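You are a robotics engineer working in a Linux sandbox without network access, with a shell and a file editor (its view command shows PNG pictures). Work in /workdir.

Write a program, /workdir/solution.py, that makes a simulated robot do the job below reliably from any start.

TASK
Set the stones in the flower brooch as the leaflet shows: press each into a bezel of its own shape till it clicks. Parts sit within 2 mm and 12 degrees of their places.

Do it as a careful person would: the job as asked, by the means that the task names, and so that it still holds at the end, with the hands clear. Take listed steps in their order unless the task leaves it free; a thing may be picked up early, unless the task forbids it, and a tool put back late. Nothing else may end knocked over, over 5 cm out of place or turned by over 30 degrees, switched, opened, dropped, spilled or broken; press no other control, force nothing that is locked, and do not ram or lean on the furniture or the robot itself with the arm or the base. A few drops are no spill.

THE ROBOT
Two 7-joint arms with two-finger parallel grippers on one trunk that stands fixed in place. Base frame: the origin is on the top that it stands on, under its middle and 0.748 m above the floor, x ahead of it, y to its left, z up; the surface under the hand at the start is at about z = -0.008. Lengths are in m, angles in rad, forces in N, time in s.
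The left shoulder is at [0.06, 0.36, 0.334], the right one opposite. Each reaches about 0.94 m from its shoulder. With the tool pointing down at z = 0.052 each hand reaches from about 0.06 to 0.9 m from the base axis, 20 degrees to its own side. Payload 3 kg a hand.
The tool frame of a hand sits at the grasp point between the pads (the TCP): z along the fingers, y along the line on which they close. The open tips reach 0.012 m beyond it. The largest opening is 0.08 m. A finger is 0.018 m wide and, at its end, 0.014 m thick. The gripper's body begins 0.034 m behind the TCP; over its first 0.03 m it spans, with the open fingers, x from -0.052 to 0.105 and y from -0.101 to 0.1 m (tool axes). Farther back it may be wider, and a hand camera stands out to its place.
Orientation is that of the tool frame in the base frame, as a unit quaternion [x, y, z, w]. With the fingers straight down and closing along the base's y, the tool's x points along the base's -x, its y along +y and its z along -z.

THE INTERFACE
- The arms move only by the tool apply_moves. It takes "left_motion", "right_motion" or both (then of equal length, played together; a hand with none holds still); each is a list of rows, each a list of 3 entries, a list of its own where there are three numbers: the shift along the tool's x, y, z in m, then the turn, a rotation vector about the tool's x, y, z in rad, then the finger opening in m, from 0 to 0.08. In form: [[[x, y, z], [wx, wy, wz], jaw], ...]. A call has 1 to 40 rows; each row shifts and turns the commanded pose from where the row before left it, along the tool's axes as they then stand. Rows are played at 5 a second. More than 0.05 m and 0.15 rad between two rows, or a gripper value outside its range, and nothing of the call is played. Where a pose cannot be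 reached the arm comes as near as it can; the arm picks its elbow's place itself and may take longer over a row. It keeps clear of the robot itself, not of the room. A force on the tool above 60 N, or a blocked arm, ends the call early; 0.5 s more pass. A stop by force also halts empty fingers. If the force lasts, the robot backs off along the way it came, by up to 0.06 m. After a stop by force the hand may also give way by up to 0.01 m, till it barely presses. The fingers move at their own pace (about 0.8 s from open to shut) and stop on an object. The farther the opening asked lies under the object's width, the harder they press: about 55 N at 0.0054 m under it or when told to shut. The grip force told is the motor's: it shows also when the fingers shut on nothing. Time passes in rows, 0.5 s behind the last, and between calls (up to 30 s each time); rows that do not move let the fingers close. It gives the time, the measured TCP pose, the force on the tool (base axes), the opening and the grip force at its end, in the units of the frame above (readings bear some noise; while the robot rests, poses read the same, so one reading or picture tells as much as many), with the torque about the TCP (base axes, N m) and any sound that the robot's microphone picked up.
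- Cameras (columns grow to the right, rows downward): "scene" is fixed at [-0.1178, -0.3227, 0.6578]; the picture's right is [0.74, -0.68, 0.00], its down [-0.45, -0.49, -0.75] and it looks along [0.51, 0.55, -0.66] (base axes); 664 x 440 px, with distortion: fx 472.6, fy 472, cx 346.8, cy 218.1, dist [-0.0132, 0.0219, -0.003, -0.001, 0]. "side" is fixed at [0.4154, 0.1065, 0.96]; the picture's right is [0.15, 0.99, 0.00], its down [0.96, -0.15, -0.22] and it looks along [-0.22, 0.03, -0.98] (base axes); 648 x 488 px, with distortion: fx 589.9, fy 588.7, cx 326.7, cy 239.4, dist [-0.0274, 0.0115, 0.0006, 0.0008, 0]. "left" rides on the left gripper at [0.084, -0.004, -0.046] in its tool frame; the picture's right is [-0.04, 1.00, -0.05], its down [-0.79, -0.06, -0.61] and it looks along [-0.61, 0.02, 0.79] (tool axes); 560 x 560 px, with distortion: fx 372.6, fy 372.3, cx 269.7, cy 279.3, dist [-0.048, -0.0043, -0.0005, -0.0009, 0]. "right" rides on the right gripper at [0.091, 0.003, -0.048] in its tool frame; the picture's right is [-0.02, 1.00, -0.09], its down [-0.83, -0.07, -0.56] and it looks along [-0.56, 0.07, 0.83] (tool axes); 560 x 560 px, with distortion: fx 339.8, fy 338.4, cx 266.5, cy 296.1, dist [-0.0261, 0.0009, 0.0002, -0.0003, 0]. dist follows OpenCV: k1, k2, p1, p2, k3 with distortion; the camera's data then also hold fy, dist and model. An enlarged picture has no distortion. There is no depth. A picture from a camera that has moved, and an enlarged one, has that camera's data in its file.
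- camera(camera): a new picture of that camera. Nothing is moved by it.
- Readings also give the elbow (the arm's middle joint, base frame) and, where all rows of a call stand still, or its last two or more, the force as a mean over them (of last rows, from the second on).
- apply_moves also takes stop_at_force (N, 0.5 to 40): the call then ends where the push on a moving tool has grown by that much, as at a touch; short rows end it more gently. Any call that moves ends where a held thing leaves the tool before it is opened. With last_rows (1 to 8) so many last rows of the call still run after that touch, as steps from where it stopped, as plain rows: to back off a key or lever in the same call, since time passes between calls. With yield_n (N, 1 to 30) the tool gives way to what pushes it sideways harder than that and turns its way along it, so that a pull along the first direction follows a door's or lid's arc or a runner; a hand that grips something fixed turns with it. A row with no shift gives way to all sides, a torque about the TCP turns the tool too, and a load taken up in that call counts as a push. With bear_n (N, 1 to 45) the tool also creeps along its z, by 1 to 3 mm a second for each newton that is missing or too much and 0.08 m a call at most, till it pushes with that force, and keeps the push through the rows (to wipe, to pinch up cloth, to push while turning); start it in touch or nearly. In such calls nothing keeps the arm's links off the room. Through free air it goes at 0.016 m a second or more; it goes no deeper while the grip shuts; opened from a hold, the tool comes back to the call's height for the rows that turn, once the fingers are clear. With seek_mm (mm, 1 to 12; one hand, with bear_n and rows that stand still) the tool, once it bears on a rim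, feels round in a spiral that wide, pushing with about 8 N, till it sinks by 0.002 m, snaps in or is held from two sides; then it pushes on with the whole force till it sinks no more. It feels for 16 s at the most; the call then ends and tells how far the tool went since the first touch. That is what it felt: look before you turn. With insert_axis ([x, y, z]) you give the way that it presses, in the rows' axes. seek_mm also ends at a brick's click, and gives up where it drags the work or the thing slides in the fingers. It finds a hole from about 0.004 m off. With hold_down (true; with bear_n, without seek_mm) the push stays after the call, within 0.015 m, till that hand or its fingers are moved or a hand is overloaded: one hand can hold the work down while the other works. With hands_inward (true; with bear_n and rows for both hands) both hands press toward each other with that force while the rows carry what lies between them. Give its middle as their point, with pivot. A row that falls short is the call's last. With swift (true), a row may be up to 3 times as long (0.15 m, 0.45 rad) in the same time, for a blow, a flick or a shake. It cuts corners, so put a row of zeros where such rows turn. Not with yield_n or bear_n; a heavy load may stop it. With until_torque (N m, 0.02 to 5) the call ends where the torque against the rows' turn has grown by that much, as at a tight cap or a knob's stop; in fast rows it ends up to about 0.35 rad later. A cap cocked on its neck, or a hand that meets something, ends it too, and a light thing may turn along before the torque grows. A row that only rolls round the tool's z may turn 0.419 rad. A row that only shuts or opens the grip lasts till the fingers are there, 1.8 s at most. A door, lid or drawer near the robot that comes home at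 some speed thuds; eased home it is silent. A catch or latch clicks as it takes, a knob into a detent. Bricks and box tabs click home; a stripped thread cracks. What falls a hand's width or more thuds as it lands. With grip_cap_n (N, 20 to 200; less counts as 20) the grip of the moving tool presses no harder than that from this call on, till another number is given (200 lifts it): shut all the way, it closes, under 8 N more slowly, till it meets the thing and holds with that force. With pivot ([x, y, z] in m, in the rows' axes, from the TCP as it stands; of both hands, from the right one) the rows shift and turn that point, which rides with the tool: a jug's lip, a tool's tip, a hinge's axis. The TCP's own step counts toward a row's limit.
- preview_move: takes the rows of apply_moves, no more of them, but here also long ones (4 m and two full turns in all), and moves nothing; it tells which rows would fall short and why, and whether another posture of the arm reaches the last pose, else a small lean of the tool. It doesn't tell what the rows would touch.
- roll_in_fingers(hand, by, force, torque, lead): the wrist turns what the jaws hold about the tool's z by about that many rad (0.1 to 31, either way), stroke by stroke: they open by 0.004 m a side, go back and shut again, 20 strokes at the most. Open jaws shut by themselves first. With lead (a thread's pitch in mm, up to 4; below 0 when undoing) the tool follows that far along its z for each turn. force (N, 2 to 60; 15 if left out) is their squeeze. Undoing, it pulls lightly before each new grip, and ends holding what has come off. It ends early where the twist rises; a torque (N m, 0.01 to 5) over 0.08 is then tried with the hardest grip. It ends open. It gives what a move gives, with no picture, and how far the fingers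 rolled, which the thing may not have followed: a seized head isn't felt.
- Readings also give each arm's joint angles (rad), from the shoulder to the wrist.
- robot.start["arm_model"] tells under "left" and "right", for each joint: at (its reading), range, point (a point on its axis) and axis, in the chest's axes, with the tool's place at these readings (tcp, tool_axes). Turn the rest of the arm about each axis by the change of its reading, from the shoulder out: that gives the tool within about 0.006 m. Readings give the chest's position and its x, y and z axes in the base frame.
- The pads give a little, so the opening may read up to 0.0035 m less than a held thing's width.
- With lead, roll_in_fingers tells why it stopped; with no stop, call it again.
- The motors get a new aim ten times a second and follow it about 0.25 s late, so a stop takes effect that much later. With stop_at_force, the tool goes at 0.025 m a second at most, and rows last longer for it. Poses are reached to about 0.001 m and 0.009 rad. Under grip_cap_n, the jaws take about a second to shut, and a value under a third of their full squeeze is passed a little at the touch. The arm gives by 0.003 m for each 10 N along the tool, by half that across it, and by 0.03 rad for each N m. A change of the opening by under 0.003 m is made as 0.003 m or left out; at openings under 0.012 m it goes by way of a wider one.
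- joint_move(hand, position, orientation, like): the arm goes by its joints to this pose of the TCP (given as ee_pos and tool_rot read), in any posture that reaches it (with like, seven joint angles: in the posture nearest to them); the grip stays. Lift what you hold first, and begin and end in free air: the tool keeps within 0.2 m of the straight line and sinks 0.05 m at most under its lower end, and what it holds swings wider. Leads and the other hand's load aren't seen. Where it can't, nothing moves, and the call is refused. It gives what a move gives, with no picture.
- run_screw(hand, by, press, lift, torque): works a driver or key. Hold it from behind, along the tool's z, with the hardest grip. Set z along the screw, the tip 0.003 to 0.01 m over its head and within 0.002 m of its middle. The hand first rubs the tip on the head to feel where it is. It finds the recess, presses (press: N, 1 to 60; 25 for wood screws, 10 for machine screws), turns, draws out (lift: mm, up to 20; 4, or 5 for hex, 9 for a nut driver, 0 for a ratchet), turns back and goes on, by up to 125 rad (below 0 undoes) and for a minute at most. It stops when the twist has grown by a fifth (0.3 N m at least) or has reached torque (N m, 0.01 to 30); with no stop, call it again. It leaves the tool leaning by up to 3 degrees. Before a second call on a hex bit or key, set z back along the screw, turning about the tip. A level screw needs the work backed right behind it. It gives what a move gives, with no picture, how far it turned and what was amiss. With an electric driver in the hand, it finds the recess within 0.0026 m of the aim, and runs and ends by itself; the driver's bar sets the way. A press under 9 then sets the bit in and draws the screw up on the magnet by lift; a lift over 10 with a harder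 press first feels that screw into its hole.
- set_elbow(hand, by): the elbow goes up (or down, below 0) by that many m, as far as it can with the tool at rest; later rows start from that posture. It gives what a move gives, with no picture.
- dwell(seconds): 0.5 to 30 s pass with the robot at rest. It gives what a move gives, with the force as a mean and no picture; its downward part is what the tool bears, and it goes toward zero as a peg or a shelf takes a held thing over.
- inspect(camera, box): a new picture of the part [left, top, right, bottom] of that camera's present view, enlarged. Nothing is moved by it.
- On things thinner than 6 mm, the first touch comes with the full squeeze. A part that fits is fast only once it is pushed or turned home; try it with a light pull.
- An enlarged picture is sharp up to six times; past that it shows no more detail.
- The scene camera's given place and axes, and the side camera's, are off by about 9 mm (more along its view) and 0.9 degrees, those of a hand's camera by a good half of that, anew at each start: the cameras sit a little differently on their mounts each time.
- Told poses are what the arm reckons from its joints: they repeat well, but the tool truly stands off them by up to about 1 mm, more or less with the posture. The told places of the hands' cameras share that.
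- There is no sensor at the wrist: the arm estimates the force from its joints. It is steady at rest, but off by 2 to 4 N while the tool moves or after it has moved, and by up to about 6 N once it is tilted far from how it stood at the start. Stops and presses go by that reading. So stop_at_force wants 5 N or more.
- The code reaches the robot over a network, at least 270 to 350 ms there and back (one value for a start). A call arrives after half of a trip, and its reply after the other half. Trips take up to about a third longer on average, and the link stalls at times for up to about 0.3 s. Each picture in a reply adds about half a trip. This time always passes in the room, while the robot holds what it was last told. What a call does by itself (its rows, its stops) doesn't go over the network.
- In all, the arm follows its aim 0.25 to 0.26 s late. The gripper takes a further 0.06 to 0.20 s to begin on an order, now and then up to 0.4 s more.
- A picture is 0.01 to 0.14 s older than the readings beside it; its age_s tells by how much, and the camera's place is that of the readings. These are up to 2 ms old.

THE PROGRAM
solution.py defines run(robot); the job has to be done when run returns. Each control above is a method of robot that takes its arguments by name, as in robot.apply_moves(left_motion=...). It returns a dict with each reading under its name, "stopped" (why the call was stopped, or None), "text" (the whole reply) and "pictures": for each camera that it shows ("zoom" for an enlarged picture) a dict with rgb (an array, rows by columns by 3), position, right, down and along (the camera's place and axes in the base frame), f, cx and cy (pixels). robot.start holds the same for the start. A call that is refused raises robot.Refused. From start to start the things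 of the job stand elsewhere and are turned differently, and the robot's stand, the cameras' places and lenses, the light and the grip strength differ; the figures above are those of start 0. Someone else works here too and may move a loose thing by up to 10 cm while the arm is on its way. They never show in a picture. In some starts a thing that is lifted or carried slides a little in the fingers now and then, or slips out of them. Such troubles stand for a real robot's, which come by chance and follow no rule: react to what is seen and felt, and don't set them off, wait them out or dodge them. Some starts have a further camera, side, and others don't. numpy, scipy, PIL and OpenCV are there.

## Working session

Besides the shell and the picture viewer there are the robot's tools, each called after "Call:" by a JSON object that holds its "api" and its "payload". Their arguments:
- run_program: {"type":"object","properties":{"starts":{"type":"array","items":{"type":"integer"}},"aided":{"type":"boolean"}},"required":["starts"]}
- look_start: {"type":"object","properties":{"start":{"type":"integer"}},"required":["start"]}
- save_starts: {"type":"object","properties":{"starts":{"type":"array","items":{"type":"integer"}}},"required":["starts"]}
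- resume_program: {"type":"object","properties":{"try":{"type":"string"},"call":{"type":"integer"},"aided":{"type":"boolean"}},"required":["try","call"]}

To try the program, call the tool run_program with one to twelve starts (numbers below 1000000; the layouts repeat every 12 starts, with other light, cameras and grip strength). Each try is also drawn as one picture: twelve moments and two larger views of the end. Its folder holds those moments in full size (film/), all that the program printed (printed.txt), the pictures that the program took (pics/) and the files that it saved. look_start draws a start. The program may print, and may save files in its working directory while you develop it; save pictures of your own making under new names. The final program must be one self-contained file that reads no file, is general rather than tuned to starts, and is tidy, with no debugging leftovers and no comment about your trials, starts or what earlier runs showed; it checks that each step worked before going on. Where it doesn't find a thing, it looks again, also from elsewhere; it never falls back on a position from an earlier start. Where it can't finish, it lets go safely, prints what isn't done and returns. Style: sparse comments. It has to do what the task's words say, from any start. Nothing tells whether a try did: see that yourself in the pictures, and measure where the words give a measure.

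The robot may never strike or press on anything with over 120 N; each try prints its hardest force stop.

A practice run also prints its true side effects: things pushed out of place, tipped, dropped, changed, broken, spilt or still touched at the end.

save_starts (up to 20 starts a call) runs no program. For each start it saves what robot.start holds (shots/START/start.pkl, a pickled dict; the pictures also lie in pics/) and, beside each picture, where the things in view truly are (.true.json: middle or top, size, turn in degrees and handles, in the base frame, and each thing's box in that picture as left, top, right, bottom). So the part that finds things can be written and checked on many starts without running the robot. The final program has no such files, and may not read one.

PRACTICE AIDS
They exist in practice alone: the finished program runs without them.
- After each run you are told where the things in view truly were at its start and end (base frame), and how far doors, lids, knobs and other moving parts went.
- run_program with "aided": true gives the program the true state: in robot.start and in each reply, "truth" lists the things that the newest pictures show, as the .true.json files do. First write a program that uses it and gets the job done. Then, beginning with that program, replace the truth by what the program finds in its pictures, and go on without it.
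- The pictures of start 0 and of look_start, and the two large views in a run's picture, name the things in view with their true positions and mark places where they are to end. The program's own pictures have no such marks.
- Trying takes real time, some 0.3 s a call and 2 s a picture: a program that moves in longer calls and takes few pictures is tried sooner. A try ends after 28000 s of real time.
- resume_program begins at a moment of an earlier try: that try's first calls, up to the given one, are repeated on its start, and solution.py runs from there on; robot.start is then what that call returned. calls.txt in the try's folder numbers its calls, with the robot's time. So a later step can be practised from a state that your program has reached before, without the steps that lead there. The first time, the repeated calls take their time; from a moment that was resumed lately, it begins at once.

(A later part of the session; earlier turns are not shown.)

Call:
{"api": "run_program", "payload": {"starts": [1200,1201,1202,1203,1204,1205,1206,1207,1208,1209,1210,1211]}}

```text
start 1200: the program ran to its end; ended at 830 s after 549 calls; force stops 0; side effects: none; picture: runs/032_start1200/film.png
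truly, at the start (base frame, m): blue petal stone middle [0.447, 0.024, -0.003], turned -119.0 degrees; blue petal stone middle [0.103, 0.241, -0.003], turned -159.0 degrees; blue petal stone middle [0.351, -0.029, 0.009], turned -164.0 degrees; blue petal stone middle [0.418, 0.073, -0.003], turned -164.0 degrees; blue petal stone middle [0.349, 0.188, 0.009], turned 92.0 degrees; green leaf stone middle [0.356, 0.083, 0.009], turned -124.0 degrees; green leaf stone middle [0.365, 0.276, 0.009], turned -146.0 degrees; pink bud stone middle [0.218, 0.045, 0.009], turned 146.0 degrees; pink bud stone middle [0.107, -0.045, -0.003], turned -47.0 degrees; brooch pearl middle [0.215, 0.204, 0.011], turned -60.0 degrees; leaflet middle [0.579, 0.139, 0.127], turned -87.0 degrees; leaflet middle [0.648, -0.316, 0.127], turned -81.0 degrees; pink tiara crystal middle [0.389, -0.178, 0.008], turned -46.0 degrees; green tiara crystal middle [0.393, -0.226, 0.008], turned -66.0 degrees; round tiara pearl middle [0.349, -0.23, 0.009], turned -86.0 degrees; round tiara pearl middle [0.303, -0.189, 0.009], turned -86.0 degrees
truly, at the end (base frame, m): blue petal stone middle [0.3, 0.151, 0.026], turned -157.0 degrees; blue petal stone middle [0.274, 0.166, 0.026], turned -85.0 degrees; blue petal stone middle [0.251, 0.147, 0.026], turned -14.0 degrees; blue petal stone middle [0.262, 0.118, 0.026], turned 58.0 degrees; blue petal stone middle [0.293, 0.121, 0.026], turned 131.0 degrees; green leaf stone middle [0.262, 0.082, 0.026], turned -136.0 degrees; green leaf stone middle [0.298, 0.085, 0.026], turned 145.0 degrees; pink bud stone middle [0.296, 0.059, 0.026], turned -176.0 degrees; pink bud stone middle [0.269, 0.057, 0.026], turned -57.0 degrees; brooch pearl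 middle [0.276, 0.141, 0.028], turned -85.0 degrees; leaflet middle [0.648, -0.316, 0.127], turned -81.0 degrees; purple cloth middle [0.423, 0.726, 0.015], its own corners [[0.414, 0.737, -0.008], [0.392, 0.629, 0.004], [0.386, 0.68, 0.048], [0.488, 0.845, -0.008]], 26% lying open; green tiara crystal middle [0.393, -0.226, 0.008], turned -66.0 degrees; pink tiara crystal middle [0.389, -0.178, 0.008], turned -46.0 degrees; round tiara pearl middle [0.349, -0.23, 0.009], turned -86.0 degrees
bud: the stone has shifted in the fingers
bud: the stone has shifted in the fingers
all stones are set

start 1201: the program ran to its end; ended at 771 s after 492 calls; force stops 0; side effects: none; picture: runs/032_start1201/film.png
truly, at the start (base frame, m): blue petal stone middle [0.351, 0.158, 0.015], turned -39.0 degrees; blue petal stone middle [0.139, 0.19, 0.004], turned 51.0 degrees; blue petal stone middle [0.316, -0.072, 0.015], turned -95.0 degrees; blue petal stone middle [0.123, -0.084, 0.004], turned -60.0 degrees; blue petal stone middle [0.146, 0.108, 0.004], turned -90.0 degrees; green leaf stone middle [0.095, 0.069, 0.004], turned -114.0 degrees; green leaf stone middle [0.386, -0.054, 0.004], turned -92.0 degrees; pink bud stone middle [0.365, 0.014, 0.015], turned -142.0 degrees; pink bud stone middle [0.333, 0.261, 0.015], turned -16.0 degrees; brooch pearl middle [0.273, 0.319, 0.005], turned 167.0 degrees; leaflet middle [0.523, 0.131, 0.127], turned -96.0 degrees; leaflet middle [0.56, -0.42, 0.127], turned -92.0 degrees; purple cloth middle [0.51, 0.686, 0.022], its own corners [[0.502, 0.698, -0.001], [0.463, 0.595, 0.011], [0.465, 0.647, 0.055], [0.594, 0.792, -0.001]], 26% lying open; brooch frame middle [0.265, 0.09, 0.023], turned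 -96.0 degrees; black project board middle [0.283, 0.089, 0.011], turned -96.0 degrees; pink tiara crystal middle [0.322, -0.168, 0.015], turned -56.0 degrees
truly, at the end (base frame, m): blue petal stone middle [0.246, 0.123, 0.03], turned -25.0 degrees; blue petal stone middle [0.27, 0.137, 0.03], turned -95.0 degrees; blue petal stone middle [0.29, 0.118, 0.03], turned -168.0 degrees; blue petal stone middle [0.279, 0.093, 0.03], turned 120.0 degrees; blue petal stone middle [0.251, 0.096, 0.03], turned 48.0 degrees; green leaf stone middle [0.278, 0.06, 0.03], turned -46.0 degrees; green leaf stone middle [0.245, 0.064, 0.03], turned 34.0 degrees; pink bud stone middle [0.247, 0.04, 0.03], turned -6.0 degrees; pink bud stone middle [0.271, 0.038, 0.03], turned 22.0 degrees; brooch pearl middle [0.267, 0.114, 0.032], turned 152.0 degrees; leaflet middle [0.56, -0.42, 0.127], turned -92.0 degrees; purple cloth middle [0.51, 0.686, 0.022], its own corners [[0.502, 0.698, -0.001], [0.463, 0.595, 0.011], [0.465, 0.647, 0.055], [0.594, 0.792, -0.001]], 26% lying open; green tiara crystal middle [0.318, -0.216, 0.015], turned -76.0 degrees; pink tiara crystal middle [0.322, -0.168, 0.015], turned -56.0 degrees
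petal: no stone shows where one was expected
all stones are set

start 1202: the program ran to its end; ended at 538 s after 365 calls; force stops 0; side effects: none; picture: runs/032_start1202/film.png
truly, at the start (base frame, m): blue petal stone middle [0.23, 0.081, 0.012], turned 5.0 degrees; blue petal stone middle [0.365, 0.25, 0.012], turned -140.0 degrees; blue petal stone middle [0.396, 0.046, 0.012], turned 40.0 degrees; blue petal stone middle [0.173, 0.034, 0.0], turned 23.0 degrees; blue petal stone middle [0.403, 0.24, 0.012], turned 159.0 degrees; green leaf stone middle [0.078, 0.103, 0.0], turned -107.0 degrees; green leaf stone middle [0.37, 0.164, 0.012], turned -169.0 degrees; pink bud stone middle [0.065, 0.209, 0.0], turned 35.0 degrees; pink bud stone middle [0.163, 0.188, 0.0], turned -154.0 degrees; brooch pearl middle [0.33, 0.387, 0.001], turned 2.0 degrees; leaflet middle [0.632, 0.162, 0.125], turned -85.0 degrees; pink tiara crystal middle [0.393, -0.138, 0.011], turned -38.0 degrees; brooch frame middle [0.295, 0.118, 0.02], turned -87.0 degrees; black project board middle [0.314, 0.12, 0.008], turned -87.0 degrees; green tiara crystal middle [0.403, -0.184, 0.011], turned -58.0 degrees; purple cloth middle [0.433, 0.727, 0.018], its own corners [[0.423, 0.737, -0.005], [0.403, 0.629, 0.007], [0.395, 0.681, 0.051], [0.497, 0.846, -0.005]], 26% lying open
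truly, at the end (base frame, m): blue petal stone middle [0.271, 0.149, 0.028], turned -15.0 degrees; blue petal stone middle [0.318, 0.151, 0.028], turned -159.0 degrees; blue petal stone middle [0.281, 0.122, 0.028], turned 57.0 degrees; blue petal stone middle [0.293, 0.167, 0.028], turned -86.0 degrees; blue petal stone middle [0.31, 0.123, 0.028], turned 128.0 degrees; green leaf stone middle [0.314, 0.089, 0.028], turned 143.0 degrees; green leaf stone middle [0.28, 0.088, 0.028], turned -137.0 degrees; pink bud stone middle [0.311, 0.065, 0.028], turned 125.0 degrees; pink bud stone middle [0.286, 0.063, 0.028], turned -178.0 degrees; brooch pearl middle [0.294, 0.143, 0.029], turned 5.0 degrees; leaflet middle [0.656, -0.285, 0.125], turned -78.0 degrees; purple cloth middle [0.433, 0.727, 0.018], its own corners [[0.423, 0.737, -0.005], [0.403, 0.629, 0.007], [0.395, 0.681, 0.051], [0.497, 0.846, -0.005]], 26% lying open; green tiara crystal middle [0.403, -0.184, 0.011], turned -58.0 degrees; round tiara pearl middle [0.361, -0.194, 0.012], turned -78.0 degrees; pink tiara crystal middle [0.393, -0.138, 0.011], turned -38.0 degrees; blue project board middle [0.367, -0.312, 0.004], turned -78.0 degrees
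all stones are set

start 1203: the program ran to its end; ended at 712 s after 482 calls; force stops 0; side effects: none; picture: runs/032_start1203/film.png
truly, at the start (base frame, m): blue petal stone middle [0.208, -0.054, 0.015], turned -48.0 degrees; blue petal stone middle [0.206, 0.219, 0.002], turned -53.0 degrees; blue petal stone middle [0.423, 0.212, 0.015], turned -19.0 degrees; blue petal stone middle [0.295, -0.076, 0.015], turned -161.0 degrees; blue petal stone middle [0.115, 0.099, 0.002], turned 146.0 degrees; green leaf stone middle [0.342, -0.092, 0.015], turned 109.0 degrees; green leaf stone middle [0.086, 0.146, 0.002], turned 140.0 degrees; pink bud stone middle [0.397, 0.229, 0.015], turned 141.0 degrees; pink bud stone middle [0.437, 0.057, 0.002], turned -27.0 degrees; brooch pearl middle [0.2, 0.139, 0.004], turned -48.0 degrees; leaflet middle [0.572, 0.077, 0.132], turned -93.0 degrees; purple cloth middle [0.519, 0.686, 0.02], its own corners [[0.511, 0.697, -0.003], [0.474, 0.594, 0.009], [0.475, 0.646, 0.053], [0.6, 0.794, -0.003]], 26% lying open; leaflet middle [0.603, -0.365, 0.132], turned -94.0 degrees; pink tiara crystal middle [0.387, -0.185, 0.013], turned -54.0 degrees; green tiara crystal middle [0.383, -0.232, 0.013], turned -74.0 degrees
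truly, at the end (base frame, m): blue petal stone middle [0.268, 0.115, 0.032], turned -24.0 degrees; blue petal stone middle [0.274, 0.085, 0.032], turned 49.0 degrees; blue petal stone middle [0.295, 0.13, 0.032], turned -96.0 degrees; blue petal stone middle [0.317, 0.11, 0.032], turned -168.0 degrees; blue petal stone middle [0.305, 0.082, 0.032], turned 120.0 degrees; green leaf stone middle [0.268, 0.049, 0.032], turned -147.0 degrees; green leaf stone middle [0.304, 0.046, 0.032], turned 134.0 degrees; pink bud stone middle [0.297, 0.02, 0.032], turned 174.0 degrees; pink bud stone middle [0.27, 0.023, 0.032], turned 114.0 degrees; brooch pearl middle [0.292, 0.104, 0.033], turned -51.0 degrees; leaflet middle [0.603, -0.365, 0.132], turned -94.0 degrees; green tiara crystal middle [0.383, -0.232, 0.013], turned -74.0 degrees; pink tiara crystal middle [0.387, -0.185, 0.013], turned -54.0 degrees; purple cloth middle [0.519, 0.686, 0.02], its own corners [[0.511, 0.697, -0.003], [0.474, 0.594, 0.009], [0.475, 0.646, 0.053], [0.6, 0.794, -0.003]], 26% lying open; round tiara pearl middle [0.34, -0.23, 0.014], turned -94.0 degrees
petal: no stone shows where one was expected
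petal: no stone shows where one was expected
all stones are set

start 1204: the program ran to its end; ended at 661 s after 422 calls; force stops 0; side effects: none; picture: runs/032_start1204/film.png
truly, at the start (base frame, m): blue petal stone middle [0.186, 0.172, -0.003], turned -63.0 degrees; blue petal stone middle [0.431, 0.159, 0.01], turned 98.0 degrees; blue petal stone middle [0.491, -0.101, -0.003], turned -33.0 degrees; blue petal stone middle [0.164, 0.009, -0.003], turned 55.0 degrees; blue petal stone middle [0.411, -0.039, 0.01], turned 114.0 degrees; green leaf stone middle [0.475, 0.161, -0.003], turned -113.0 degrees; green leaf stone middle [0.189, 0.093, -0.003], turned -68.0 degrees; pink bud stone middle [0.452, 0.023, -0.003], turned -115.0 degrees; pink bud stone middle [0.425, 0.117, 0.01], turned 26.0 degrees; brooch pearl middle [0.421, 0.248, 0.011], turned -137.0 degrees; leaflet middle [0.599, -0.361, 0.121], turned -95.0 degrees; pink tiara crystal middle [0.369, -0.158, 0.008], turned -62.0 degrees; green tiara crystal middle [0.359, -0.207, 0.008], turned -82.0 degrees; leaflet middle [0.606, 0.185, 0.121], turned -96.0 degrees; round tiara pearl middle [0.314, -0.198, 0.01], turned -102.0 degrees; round tiara pearl middle [0.28, -0.144, 0.01], turned -102.0 degrees
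truly, at the end (base frame, m): blue petal stone middle [0.321, 0.176, 0.026], turned -97.0 degrees; blue petal stone middle [0.344, 0.155, 0.026], turned -170.0 degrees; blue petal stone middle [0.294, 0.162, 0.026], turned -26.0 degrees; blue petal stone middle [0.3, 0.131, 0.026], turned 46.0 degrees; blue petal stone middle [0.331, 0.127, 0.026], turned 118.0 degrees; green leaf stone middle [0.292, 0.096, 0.026], turned -148.0 degrees; green leaf stone middle [0.329, 0.091, 0.026], turned -48.0 degrees; pink bud stone middle [0.321, 0.066, 0.026], turned -67.0 degrees; pink bud stone middle [0.294, 0.069, 0.026], turned 141.0 degrees; brooch pearl middle [0.318, 0.15, 0.028], turned -144.0 degrees; leaflet middle [0.599, -0.361, 0.121], turned -95.0 degrees; green tiara crystal middle [0.359, -0.207, 0.008], turned -82.0 degrees; pink tiara crystal middle [0.369, -0.158, 0.008], turned -62.0 degrees
petal: the stone is no longer under the hand
petal: no stone shows where one was expected
all stones are set

start 1205: the program ran to its end; ended at 863 s after 504 calls; force stops 0; side effects: none; picture: runs/032_start1205/film.png
truly, at the start (base frame, m): blue petal stone middle [0.49, 0.156, 0.005], turned -98.0 degrees; blue petal stone middle [0.279, 0.549, 0.005], turned -173.0 degrees; blue petal stone middle [0.446, 0.057, 0.005], turned -116.0 degrees; blue petal stone middle [0.23, 0.426, 0.005], turned 123.0 degrees; blue petal stone middle [0.319, 0.087, 0.005], turned 140.0 degrees; green leaf stone middle [0.165, 0.237, 0.005], turned 45.0 degrees; green leaf stone middle [0.483, 0.429, 0.017], turned -163.0 degrees; pink bud stone middle [0.22, 0.283, 0.005], turned 169.0 degrees; pink bud stone middle [0.256, 0.385, 0.005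], turned 168.0 degrees; brooch pearl middle [0.385, 0.378, 0.018], turned -59.0 degrees; pink tiara crystal middle [0.376, 0.025, 0.017], turned -63.0 degrees; green tiara crystal middle [0.365, -0.024, 0.017], turned -83.0 degrees; leaflet middle [0.675, 0.282, 0.135], turned -107.0 degrees; round tiara pearl middle [0.32, -0.014, 0.018], turned -103.0 degrees; round tiara pearl middle [0.287, 0.041, 0.018], turned -103.0 degrees; leaflet middle [0.596, -0.207, 0.135], turned -103.0 degrees
truly, at the end (base frame, m): blue petal stone middle [0.331, 0.326, 0.032], turned -31.0 degrees; blue petal stone middle [0.376, 0.315, 0.032], turned -176.0 degrees; blue petal stone middle [0.361, 0.291, 0.032], turned 112.0 degrees; blue petal stone middle [0.358, 0.337, 0.032], turned -104.0 degrees; blue petal stone middle [0.334, 0.297, 0.032], turned 41.0 degrees; green leaf stone middle [0.323, 0.266, 0.032], turned 26.0 degrees; green leaf stone middle [0.356, 0.258, 0.032], turned -53.0 degrees; pink bud stone middle [0.346, 0.235, 0.032], turned -163.0 degrees; pink bud stone middle [0.322, 0.241, 0.032], turned -164.0 degrees; brooch pearl middle [0.352, 0.313, 0.033], turned -75.0 degrees; leaflet middle [0.596, -0.207, 0.135], turned -103.0 degrees; large blue tiara crystal middle [0.317, -0.261, 0.018], turned -43.0 degrees
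pearl: no stone shows where one was expected
pearl: no stone shows where one was expected
all stones are set

start 1206: the program ran to its end; ended at 635 s after 411 calls; force stops 0; side effects: none; picture: runs/032_start1206/film.png
truly, at the start (base frame, m): blue petal stone middle [0.491, 0.199, -0.002], turned -37.0 degrees; blue petal stone middle [0.196, 0.34, -0.002], turned 137.0 degrees; blue petal stone middle [0.25, 0.181, 0.009], turned -164.0 degrees; blue petal stone middle [0.429, 0.366, 0.009], turned -143.0 degrees; blue petal stone middle [0.479, 0.125, -0.002], turned -8.0 degrees; green leaf stone middle [0.493, 0.244, -0.002], turned -9.0 degrees; green leaf stone middle [0.362, 0.164, 0.009], turned 44.0 degrees; pink bud stone middle [0.178, 0.2, -0.002], turned 160.0 degrees; pink bud stone middle [0.088, 0.153, -0.002], turned 80.0 degrees; brooch pearl middle [0.488, 0.295, -0.001], turned -37.0 degrees; brooch frame middle [0.319, 0.265, 0.018], turned -92.0 degrees; leaflet middle [0.653, 0.286, 0.128], turned -96.0 degrees; leaflet middle [0.636, -0.202, 0.128], turned -90.0 degrees; black project board middle [0.338, 0.265, 0.005], turned -92.0 degrees; pink tiara crystal middle [0.335, -0.008, 0.009], turned -43.0 degrees; green tiara crystal middle [0.341, -0.057, 0.009], turned -63.0 degrees
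truly, at the end (base frame, m): blue petal stone middle [0.296, 0.298, 0.025], turned -19.0 degrees; blue petal stone middle [0.304, 0.27, 0.025], turned 52.0 degrees; blue petal stone middle [0.344, 0.296, 0.025], turned -164.0 degrees; blue petal stone middle [0.321, 0.314, 0.025], turned -92.0 degrees; blue petal stone middle [0.333, 0.269, 0.025], turned 123.0 degrees; green leaf stone middle [0.335, 0.234, 0.025], turned 137.0 degrees; green leaf stone middle [0.3, 0.236, 0.025], turned -142.0 degrees; pink bud stone middle [0.304, 0.211, 0.025], turned 147.0 degrees; pink bud stone middle [0.329, 0.21, 0.025], turned 58.0 degrees; brooch pearl middle [0.32, 0.289, 0.027], turned -12.0 degrees; leaflet middle [0.636, -0.202, 0.128], turned -90.0 degrees; large blue tiara crystal middle [0.376, -0.295, 0.01], turned -23.0 degrees
all stones are set

start 1207: the program ran to its end; ended at 564 s after 368 calls; force stops 0; side effects: none; picture: runs/032_start1207/film.png
truly, at the start (base frame, m): blue petal stone middle [0.096, 0.111, 0.002], turned -175.0 degrees; blue petal stone middle [0.017, 0.148, 0.002], turned 80.0 degrees; blue petal stone middle [0.354, 0.056, 0.014], turned -157.0 degrees; blue petal stone middle [0.291, 0.275, 0.002], turned -6.0 degrees; blue petal stone middle [0.11, 0.157, 0.002], turned -89.0 degrees; green leaf stone middle [0.387, 0.016, 0.014], turned 9.0 degrees; green leaf stone middle [0.368, 0.14, 0.014], turned 85.0 degrees; pink bud stone middle [0.462, 0.231, 0.002], turned -4.0 degrees; pink bud stone middle [0.357, -0.068, 0.014], turned -82.0 degrees; brooch pearl middle [0.151, 0.125, 0.003], turned 140.0 degrees; leaflet middle [0.611, 0.101, 0.129], turned -86.0 degrees; pink tiara crystal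 middle [0.446, -0.233, 0.014], turned -70.0 degrees; round tiara pearl middle [0.36, -0.206, 0.015], turned -110.0 degrees; round tiara pearl middle [0.316, -0.186, 0.015], turned -110.0 degrees; round tiara pearl middle [0.386, -0.264, 0.015], turned -110.0 degrees; green tiara crystal middle [0.429, -0.28, 0.014], turned -90.0 degrees
truly, at the end (base frame, m): blue petal stone middle [0.291, 0.075, 0.029], turned 126.0 degrees; blue petal stone middle [0.263, 0.075, 0.029], turned 54.0 degrees; blue petal stone middle [0.299, 0.101, 0.029], turned -163.0 degrees; blue petal stone middle [0.254, 0.101, 0.029], turned -19.0 degrees; blue petal stone middle [0.277, 0.118, 0.029], turned -90.0 degrees; green leaf stone middle [0.26, 0.042, 0.029], turned 40.0 degrees; green leaf stone middle [0.293, 0.042, 0.029], turned 140.0 degrees; pink bud stone middle [0.264, 0.018, 0.029], turned 119.0 degrees; pink bud stone middle [0.289, 0.018, 0.029], turned -60.0 degrees; brooch pearl middle [0.277, 0.094, 0.03], turned 109.0 degrees; leaflet middle [0.631, -0.336, 0.129], turned -89.0 degrees; pink tiara crystal middle [0.446, -0.233, 0.014], turned -70.0 degrees; purple cloth middle [0.453, 0.703, 0.02], its own corners [[0.444, 0.714, -0.002], [0.417, 0.608, 0.009], [0.413, 0.66, 0.053], [0.525, 0.818, -0.002]], 26% lying open; green tiara crystal middle [0.429, -0.28, 0.014], turned -90.0 degrees; round tiara pearl middle [0.386, -0.264, 0.015], turned -110.0 degrees; round tiara pearl middle [0.36, -0.206, 0.015], turned -110.0 degrees
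all stones are set

start 1208: the program ran to its end; ended at 669 s after 425 calls; force stops 0; side effects: none; picture: runs/032_start1208/film.png
truly, at the start (base frame, m): blue petal stone middle [0.354, 0.114, 0.017], turned -46.0 degrees; blue petal stone middle [0.293, 0.285, 0.017], turned -175.0 degrees; blue petal stone middle [0.32, 0.214, 0.017], turned 53.0 degrees; blue petal stone middle [0.187, -0.059, 0.017], turned 148.0 degrees; blue petal stone middle [0.087, 0.197, 0.005], turned 107.0 degrees; green leaf stone middle [0.168, 0.124, 0.017], turned -42.0 degrees; green leaf stone middle [0.225, -0.037, 0.017], turned 110.0 degrees; pink bud stone middle [0.098, 0.063, 0.005], turned -43.0 degrees; pink bud stone middle [0.265, -0.089, 0.005], turned 166.0 degrees; brooch pearl middle [0.305, 0.04, 0.018], turned -55.0 degrees; leaflet middle [0.55, 0.17, 0.128], turned -88.0 degrees; purple cloth middle [0.462, 0.72, 0.023], its own corners [[0.453, 0.731, 0.0], [0.419, 0.627, 0.012], [0.418, 0.679, 0.056], [0.541, 0.83, 0.0]], 26% lying open; pink tiara crystal middle [0.309, -0.143, 0.016], turned -53.0 degrees; leaflet middle [0.565, -0.355, 0.128], turned -94.0 degrees; green tiara crystal middle [0.307, -0.191, 0.016], turned -73.0 degrees; black project board middle [0.259, 0.12, 0.013], turned -93.0 degrees
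truly, at the end (base frame, m): blue petal stone middle [0.218, 0.153, 0.032], turned -21.0 degrees; blue petal stone middle [0.265, 0.151, 0.032], turned -166.0 degrees; blue petal stone middle [0.226, 0.125, 0.032], turned 51.0 degrees; blue petal stone middle [0.255, 0.124, 0.032], turned 122.0 degrees; blue petal stone middle [0.243, 0.169, 0.032], turned -93.0 degrees; green leaf stone middle [0.221, 0.092, 0.032], turned 36.0 degrees; green leaf stone middle [0.255, 0.09, 0.032], turned 136.0 degrees; pink bud stone middle [0.224, 0.067, 0.032], turned -3.0 degrees; pink bud stone middle [0.25, 0.066, 0.032], turned 177.0 degrees; brooch pearl middle [0.241, 0.144, 0.034], turned -116.0 degrees; leaflet middle [0.565, -0.355, 0.128], turned -94.0 degrees; purple cloth middle [0.462, 0.72, 0.023], its own corners [[0.453, 0.731, 0.0], [0.419, 0.627, 0.012], [0.418, 0.679, 0.056], [0.541, 0.83, 0.0]], 26% lying open
pearl: the stone has shifted in the fingers
petal: no stone shows where one was expected
all stones are set

start 1209: the program ran to its end; ended at 811 s after 520 calls; force stops 0; side effects: none; picture: runs/032_start1209/film.png
truly, at the start (base frame, m): blue petal stone middle [0.379, 0.054, 0.014], turned 122.0 degrees; blue petal stone middle [0.49, 0.163, 0.001], turned 46.0 degrees; blue petal stone middle [0.466, 0.067, 0.001], turned 26.0 degrees; blue petal stone middle [0.424, 0.008, 0.014], turned 76.0 degrees; blue petal stone middle [0.328, 0.209, 0.014], turned 9.0 degrees; green leaf stone middle [0.484, 0.12, 0.001], turned 136.0 degrees; green leaf stone middle [0.193, 0.255, 0.001], turned 17.0 degrees; pink bud stone middle [0.393, 0.0, 0.014], turned 41.0 degrees; pink bud stone middle [0.397, 0.148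, 0.014], turned 22.0 degrees; brooch pearl middle [0.458, 0.259, 0.016], turned 168.0 degrees; leaflet middle [0.622, 0.094, 0.131], turned -99.0 degrees; purple cloth middle [0.587, 0.692, 0.019], its own corners [[0.58, 0.704, -0.004], [0.537, 0.603, 0.008], [0.541, 0.655, 0.052], [0.674, 0.796, -0.004]], 26% lying open; brooch frame middle [0.319, 0.105, 0.023], turned -98.0 degrees; black project board middle [0.34, 0.104, 0.01], turned -98.0 degrees; pink tiara crystal middle [0.368, -0.157, 0.012], turned -58.0 degrees
truly, at the end (base frame, m): blue petal stone middle [0.298, 0.143, 0.031], turned -25.0 degrees; blue petal stone middle [0.334, 0.108, 0.031], turned 118.0 degrees; blue petal stone middle [0.325, 0.157, 0.031], turned -98.0 degrees; blue petal stone middle [0.348, 0.136, 0.031], turned -170.0 degrees; blue petal stone middle [0.304, 0.112, 0.031], turned 47.0 degrees; green leaf stone middle [0.332, 0.071, 0.031], turned 132.0 degrees; green leaf stone middle [0.296, 0.076, 0.031], turned -149.0 degrees; pink bud stone middle [0.324, 0.046, 0.031], turned 52.0 degrees; pink bud stone middle [0.297, 0.05, 0.031], turned -8.0 degrees; brooch pearl middle [0.322, 0.131, 0.032], turned 161.0 degrees; leaflet middle [0.575, -0.367, 0.131], turned -91.0 degrees; green tiara crystal middle [0.362, -0.204, 0.012], turned -78.0 degrees; pink tiara crystal middle [0.368, -0.157, 0.012], turned -58.0 degrees; round tiara pearl middle [0.319, -0.199, 0.013], turned -98.0 degrees
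leaf: a move was cut short
leaf: the stone slipped out of the fingers
leaf: no stone shows where one was expected
all stones are set

start 1210: the program ran to its end; ended at 754 s after 466 calls; force stops 0; side effects: none; picture: runs/032_start1210/film.png
truly, at the start (base frame, m): blue petal stone middle [0.28, 0.397, 0.01], turned 148.0 degrees; blue petal stone middle [0.392, 0.561, -0.002], turned -68.0 degrees; blue petal stone middle [0.344, 0.147, 0.01], turned -32.0 degrees; blue petal stone middle [0.459, 0.334, 0.01], turned 103.0 degrees; blue petal stone middle [0.263, 0.235, 0.01], turned 91.0 degrees; green leaf stone middle [0.405, 0.471, 0.01], turned 75.0 degrees; green leaf stone middle [0.182, 0.158, -0.002], turned 109.0 degrees; pink bud stone middle [0.381, 0.395, 0.01], turned 159.0 degrees; pink bud stone middle [0.484, 0.188, -0.002], turned 3.0 degrees; brooch pearl middle [0.273, 0.334, 0.011], turned -177.0 degrees; leaflet middle [0.569, -0.153, 0.129], turned -108.0 degrees; pink tiara crystal middle [0.376, 0.051, 0.01], turned -62.0 degrees; brooch frame middle [0.338, 0.306, 0.018], turned -104.0 degrees; green tiara crystal middle [0.366, 0.002, 0.01], turned -82.0 degrees; black project board middle [0.357, 0.303, 0.006], turned -104.0 degrees; round tiara pearl middle [0.321, 0.011, 0.011], turned -102.0 degrees
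truly, at the end (base frame, m): blue petal stone middle [0.323, 0.343, 0.026], turned -33.0 degrees; blue petal stone middle [0.35, 0.353, 0.026], turned -105.0 degrees; blue petal stone middle [0.353, 0.307, 0.026], turned 112.0 degrees; blue petal stone middle [0.368, 0.332, 0.026], turned -176.0 degrees; blue petal stone middle [0.325, 0.314, 0.026], turned 40.0 degrees; green leaf stone middle [0.347, 0.274, 0.026], turned -54.0 degrees; green leaf stone middle [0.315, 0.282, 0.026], turned 26.0 degrees; pink bud stone middle [0.337, 0.252, 0.026], turned -164.0 degrees; pink bud stone middle [0.313, 0.258, 0.026], turned -13.0 degrees; brooch pearl middle [0.344, 0.33, 0.027], turned 168.0 degrees; leaflet middle [0.569, -0.153, 0.129], turned -108.0 degrees; large blue tiara crystal middle [0.318, -0.236, 0.011], turned -42.0 degrees
petal: no stone shows where one was expected
petal: no stone shows where one was expected
all stones are set

start 1211: the program ran to its end; ended at 730 s after 462 calls; force stops 0; side effects: none; picture: runs/032_start1211/film.png
truly, at the start (base frame, m): blue petal stone middle [0.303, -0.044, 0.015], turned -75.0 degrees; blue petal stone middle [0.07, 0.053, 0.002], turned -15.0 degrees; blue petal stone middle [0.367, -0.06, 0.015], turned 85.0 degrees; blue petal stone middle [0.284, 0.241, 0.015], turned 29.0 degrees; blue petal stone middle [0.106, 0.19, 0.002], turned -47.0 degrees; green leaf stone middle [0.229, -0.11, 0.015], turned 178.0 degrees; green leaf stone middle [0.338, 0.11, 0.015], turned 50.0 degrees; pink bud stone middle [0.345, 0.083, 0.015], turned 87.0 degrees; pink bud stone middle [0.218, 0.222, 0.015], turned -105.0 degrees; brooch pearl middle [0.302, 0.332, 0.003],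 turned -120.0 degrees; leaflet middle [0.525, 0.229, 0.129], turned -87.0 degrees; pink tiara crystal middle [0.405, -0.166, 0.012], turned -32.0 degrees; green tiara crystal middle [0.42, -0.211, 0.012], turned -52.0 degrees; brooch frame middle [0.244, 0.078, 0.024], turned -77.0 degrees; black project board middle [0.265, 0.084, 0.01], turned -77.0 degrees; round tiara pearl middle [0.378, -0.226, 0.013], turned -72.0 degrees
truly, at the end (base frame, m): blue petal stone middle [0.233, 0.132, 0.032], turned -76.0 degrees; blue petal stone middle [0.227, 0.081, 0.032], turned 66.0 degrees; blue petal stone middle [0.259, 0.088, 0.032], turned 137.0 degrees; blue petal stone middle [0.211, 0.109, 0.032], turned -6.0 degrees; blue petal stone middle [0.262, 0.119, 0.032], turned -150.0 degrees; green leaf stone middle [0.269, 0.052, 0.032], turned 152.0 degrees; green leaf stone middle [0.232, 0.044, 0.032], turned 53.0 degrees; pink bud stone middle [0.243, 0.018, 0.032], turned -168.0 degrees; pink bud stone middle [0.27, 0.024, 0.032], turned -48.0 degrees; brooch pearl middle [0.238, 0.106, 0.034], turned -33.0 degrees; leaflet middle [0.682, -0.258, 0.129], turned -77.0 degrees; purple cloth middle [0.292, 0.721, 0.019], its own corners [[0.28, 0.73, -0.003], [0.276, 0.62, 0.008], [0.261, 0.67, 0.052], [0.337, 0.849, -0.003]], 26% lying open; green tiara crystal middle [0.42, -0.211, 0.012], turned -52.0 degrees; round tiara pearl middle [0.378, -0.226, 0.013], turned -72.0 degrees; pink tiara crystal middle [0.405, -0.166, 0.012], turned -32.0 degrees; green tiara crystal middle [0.332, -0.24, 0.012], turned -32.0 degrees
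all stones are set
```

View /workdir/runs/032_start1209/film.png

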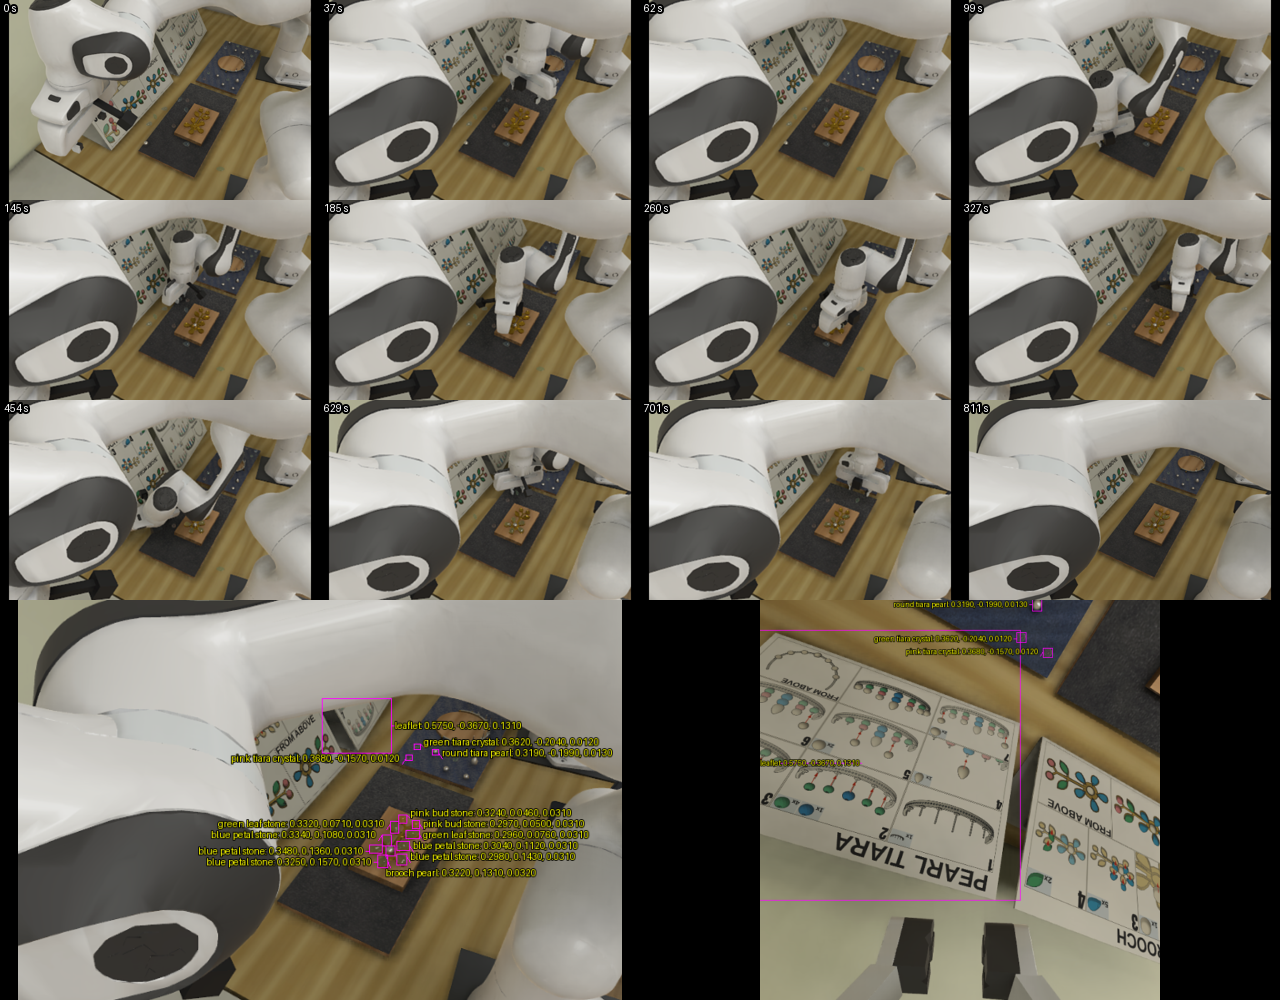

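```bash
cd /workdir && for d in runs/032_*; do echo -n "${d##*start} snaps $(grep -ci snap $d/calls.txt) thud $(grep -ci thud $d/calls.txt); "; done; echo; sed -n 1,3p runs/032_start1209/calls.txt | cut -c1-250; ls runs/032_start1209/pics | tail -3; ls runs/032_start1209/film; du -sh runs; df -h . | tail -1
```

```text
1200 snaps 0 thud 0; 1201 snaps 0 thud 0; 1202 snaps 0 thud 0; 1203 snaps 0 thud 0; 1204 snaps 0 thud 0; 1205 snaps 0 thud 0; 1206 snaps 0 thud 0; 1207 snaps 0 thud 0; 1208 snaps 0 thud 0; 1209 snaps 0 thud 0; 1210 snaps 0 thud 0; 1211 snaps 0 thud 0; 
1 1.5 s apply_moves
2 2.6 s apply_moves
3 4.5 s joint_move
563_zoom.png
564_zoom.json
564_zoom.png
00_0s.png
01_37s.png
02_62s.png
03_99s.png
04_145s.png
05_185s.png
06_260s.png
07_327s.png
08_454s.png
09_629s.png
10_701s.png
11_811s.png
14G	runs
/dev/vda        252G   15G   67G  19% /
```

```bash
cd /workdir && cat runs/02[1-9]_*/log.txt runs/03[01]_*/log.txt | grep -c "PUSH True"; grep "PUSH True" runs/02[1-9]_*/log.txt runs/03[01]_*/log.txt | grep -v snap | cut -c1-330; echo; grep "PUSH False" runs/02[6-9]_*/log.txt runs/03[01]_*/log.txt | cut -d: -f1 | uniq -c; echo; grep -h "  !" runs/02[6-9]_*/log.txt runs/03[01]_*/log.txt | cut -c10-70 | sed 's/ F \[.*//' | sort | uniq -c | sort -rn | head; echo;  grep -h "PRINT" runs/02[6-9]_*/log.txt runs/03[01]_*/log.txt | cut -c13-70 | sed 's/^[a-z]*: //' | sort | uniq -c | sort -rn; ls dev
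```

```text
458
runs/029_start82/log.txt:  486 PUSH True [1 1 2][ 0.2 -0.1  4.9] [1 1 2][0.3 0.5 2.2]! [ 1  0 10][-0.   0.3  2. ] [ 0  1 14][ 0.1 -0.   1.9] [ 1  3 19][ 0.3 -0.1  0.9] [ 1  2 26][ 0.3 -0.1  0.9] [ 0  0 33][ 0.3 -0.1  0.8] [0 3 3][ 0.4 -0.5  1. ] [0 2 1][ 0.3 -1.1  2. ]!

      4 runs/029_start119/log.txt

     22  right F-stop None
      1  right the held thing left the tool; the commanded pose is no
      1  left the held thing left the tool; the commanded pose is now
      1  left the force on the tool passed its limit at 60 N (the rea

    117 the stone can't be taken where it lies
     35 all stones are set
     29 no stone shows where one was expected
     10 the stone is no longer under the hand
      7 a pose is out of reach
      5 the stone has shifted in the fingers
      3 not set: petal, leaf, leaf, bud, bud
      3 no bezel is in reach
      3 a move was cut short
      2 the stone slipped out of the fingers
      1 the stone did not click into its bezel
      1 the fingers did not get round the stone
arm0.py
arm1.py
arm2.py
b1.py
b2.py
base.py
c1.py
cal0.py
cal1.py
cover.py
debug.py
e1.py
e2.py
e3.py
e4.py
e5.py
e6.py
e7.py
ed.py
f1.py
f2.py
f3.py
f4.py
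geo1.py
geo2.py
h1.py
hz.py
jumps.py
k1.py
k2.py
lc
lg
lib.py
mont.py
old_view.py
rv.py
s1.py
s2.py
sm
truth.py
```

```bash
cd /workdir; cmp solution.py tmp/final_v1.py && echo same; grep -n -B8 -A3 "^  486 PUSH" runs/029_start82/log.txt | cut -c1-210; grep "PUSH" runs/029_start82/log.txt | sed 's/.*!//' | cut -c1-150
```

```text
same
106-  440   route right 3 0.1
107-  451   ident v107 leaf [182.5 157.1  -2.9] yaw109 tilt0 q0.89 | TRUE green leaf stone [182. 158.  -2.] 109.0 0
108-  451 EXAMINED leaf [182.5 157.1  -2.9] yaw109 tilt0 q0.89
109-  451 GRASP ('right', '[182.5 157.1   8.4] yaw109 lean-0 roll-0', 'w11.9', True, 'c0.0 sw0') cpu0.1
110-  459   fit pick v109 leaf [182.3 157.1  -2.8] yaw109 tilt0 q0.90 d(tool) [-0.1  0.2 -0.1] | TRUE green leaf stone [182. 158.  -2.] 109.0 0
111-  467 PICKED w 0.0105 short [-0.1  0.  -0.3] q [ 1.22  0.44  0.11  2.27 -0.12  0.43 -0.48]
112-  470   fit in_fingers v111 leaf [347.  274.   36.9] yaw126 tilt2 q0.55 d(tool) [-1.7  0.  -0.1] | TRUE green leaf stone [348. 274.  39.] 126.0 0
113-  470   fit in_fingers v111 leaf [348.1 272.6  38.2] yaw126 tilt0 q0.87 d(tool) [ 1.7 -0.  -1.3] | TRUE green leaf stone [348. 274.  39.] 126.0 0
114:  486 PUSH True [1 1 2][ 0.2 -0.1  4.9] [1 1 2][0.3 0.5 2.2]! [ 1  0 10][-0.   0.3  2. ] [ 0  1 14][ 0.1 -0.   1.9] [ 1  3 19][ 0.3 -0.1  0.9] [ 1  2 26][ 0.3 -0.1  0.9] [ 0  0 33][ 0.3 -0.1  0.8] [0 3 3][ 
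115-  500   ident v112 leaf [405.7 471.    8.2] yaw76 tilt0 q0.76 | TRUE green leaf stone [405. 471.  10.] 75.0 0
116-  500 EXAMINED leaf [405.7 471.    8.2] yaw76 tilt0 q0.76
117-  500 GRASP ('left', '[405.7 471.   19.6] yaw76 lean-0 roll0', 'w11.9', False, 'c0.0 sw0') cpu1.1
 [-1  1  7][0.4 0.7 1.7] [ 0  2 12][0.3 0.5 1.6] [-1  0 17][0.2 0.5 0.4] snap [0 1 1][-0.  -0.   0.5]
 [ 1 -1  9][0.2 0.2 2.1] [ 0  0 14][0.2 0.1 2. ] [ 0 -1 17][ 0.1 -0.3  1. ] snap [0 1 0][ 1.  -0.8  1.1]
 [0 0 9][0.1 0.3 1. ] [ 0  2 13][ 0.6 -0.1  1. ] [ 0  1 17][0.4 0.  0. ] snap [1 1 2][ 0.1 -0.5  0.1]
 [ 0  0 12][0.4 0.3 1.6] [ 0 -1 18][0.3 0.1 0.5] snap [ 0  0 -2][0.2 0.2 0.5]
 [0 1 9][0.3 0.4 1.6] [-1  1 13][0.6 0.3 1.4] [-1  1 18][0.3 0.2 0.5] snap [-2  1  3][ 0.6 -0.5  0.8]
 [ 0 -1  8][-0.1  0.4  1.5] [-1  0 13][0.1 0.2 1.4] [-1 -1 19][-0.1 -0.2  0.3] snap [0 1 2][-0.2 -0.3  0.4]

 [ 0  0 10][-0.   0.2  1.8] [ 1  2 14][-0.1  0.4  1.7] [ 0  0 20][-0.1  0.   0.8] snap [1 2 2][-0.4 -0.4  0.8]
 [-1  1  9][-0.5  0.5  0.9] [-2  0 13][-0.4  0.1 -0.3] snap [0 2 2][-0.5  0.1 -0.3]
 [ 0  1 10][-0.6  0.7  1.4] [ 0  1 14][-0.3  0.5  1.4] [ 0  0 21][-0.5  0.4  0.6] snap [1 2 1][-0.4 -0.3  0.7]
```

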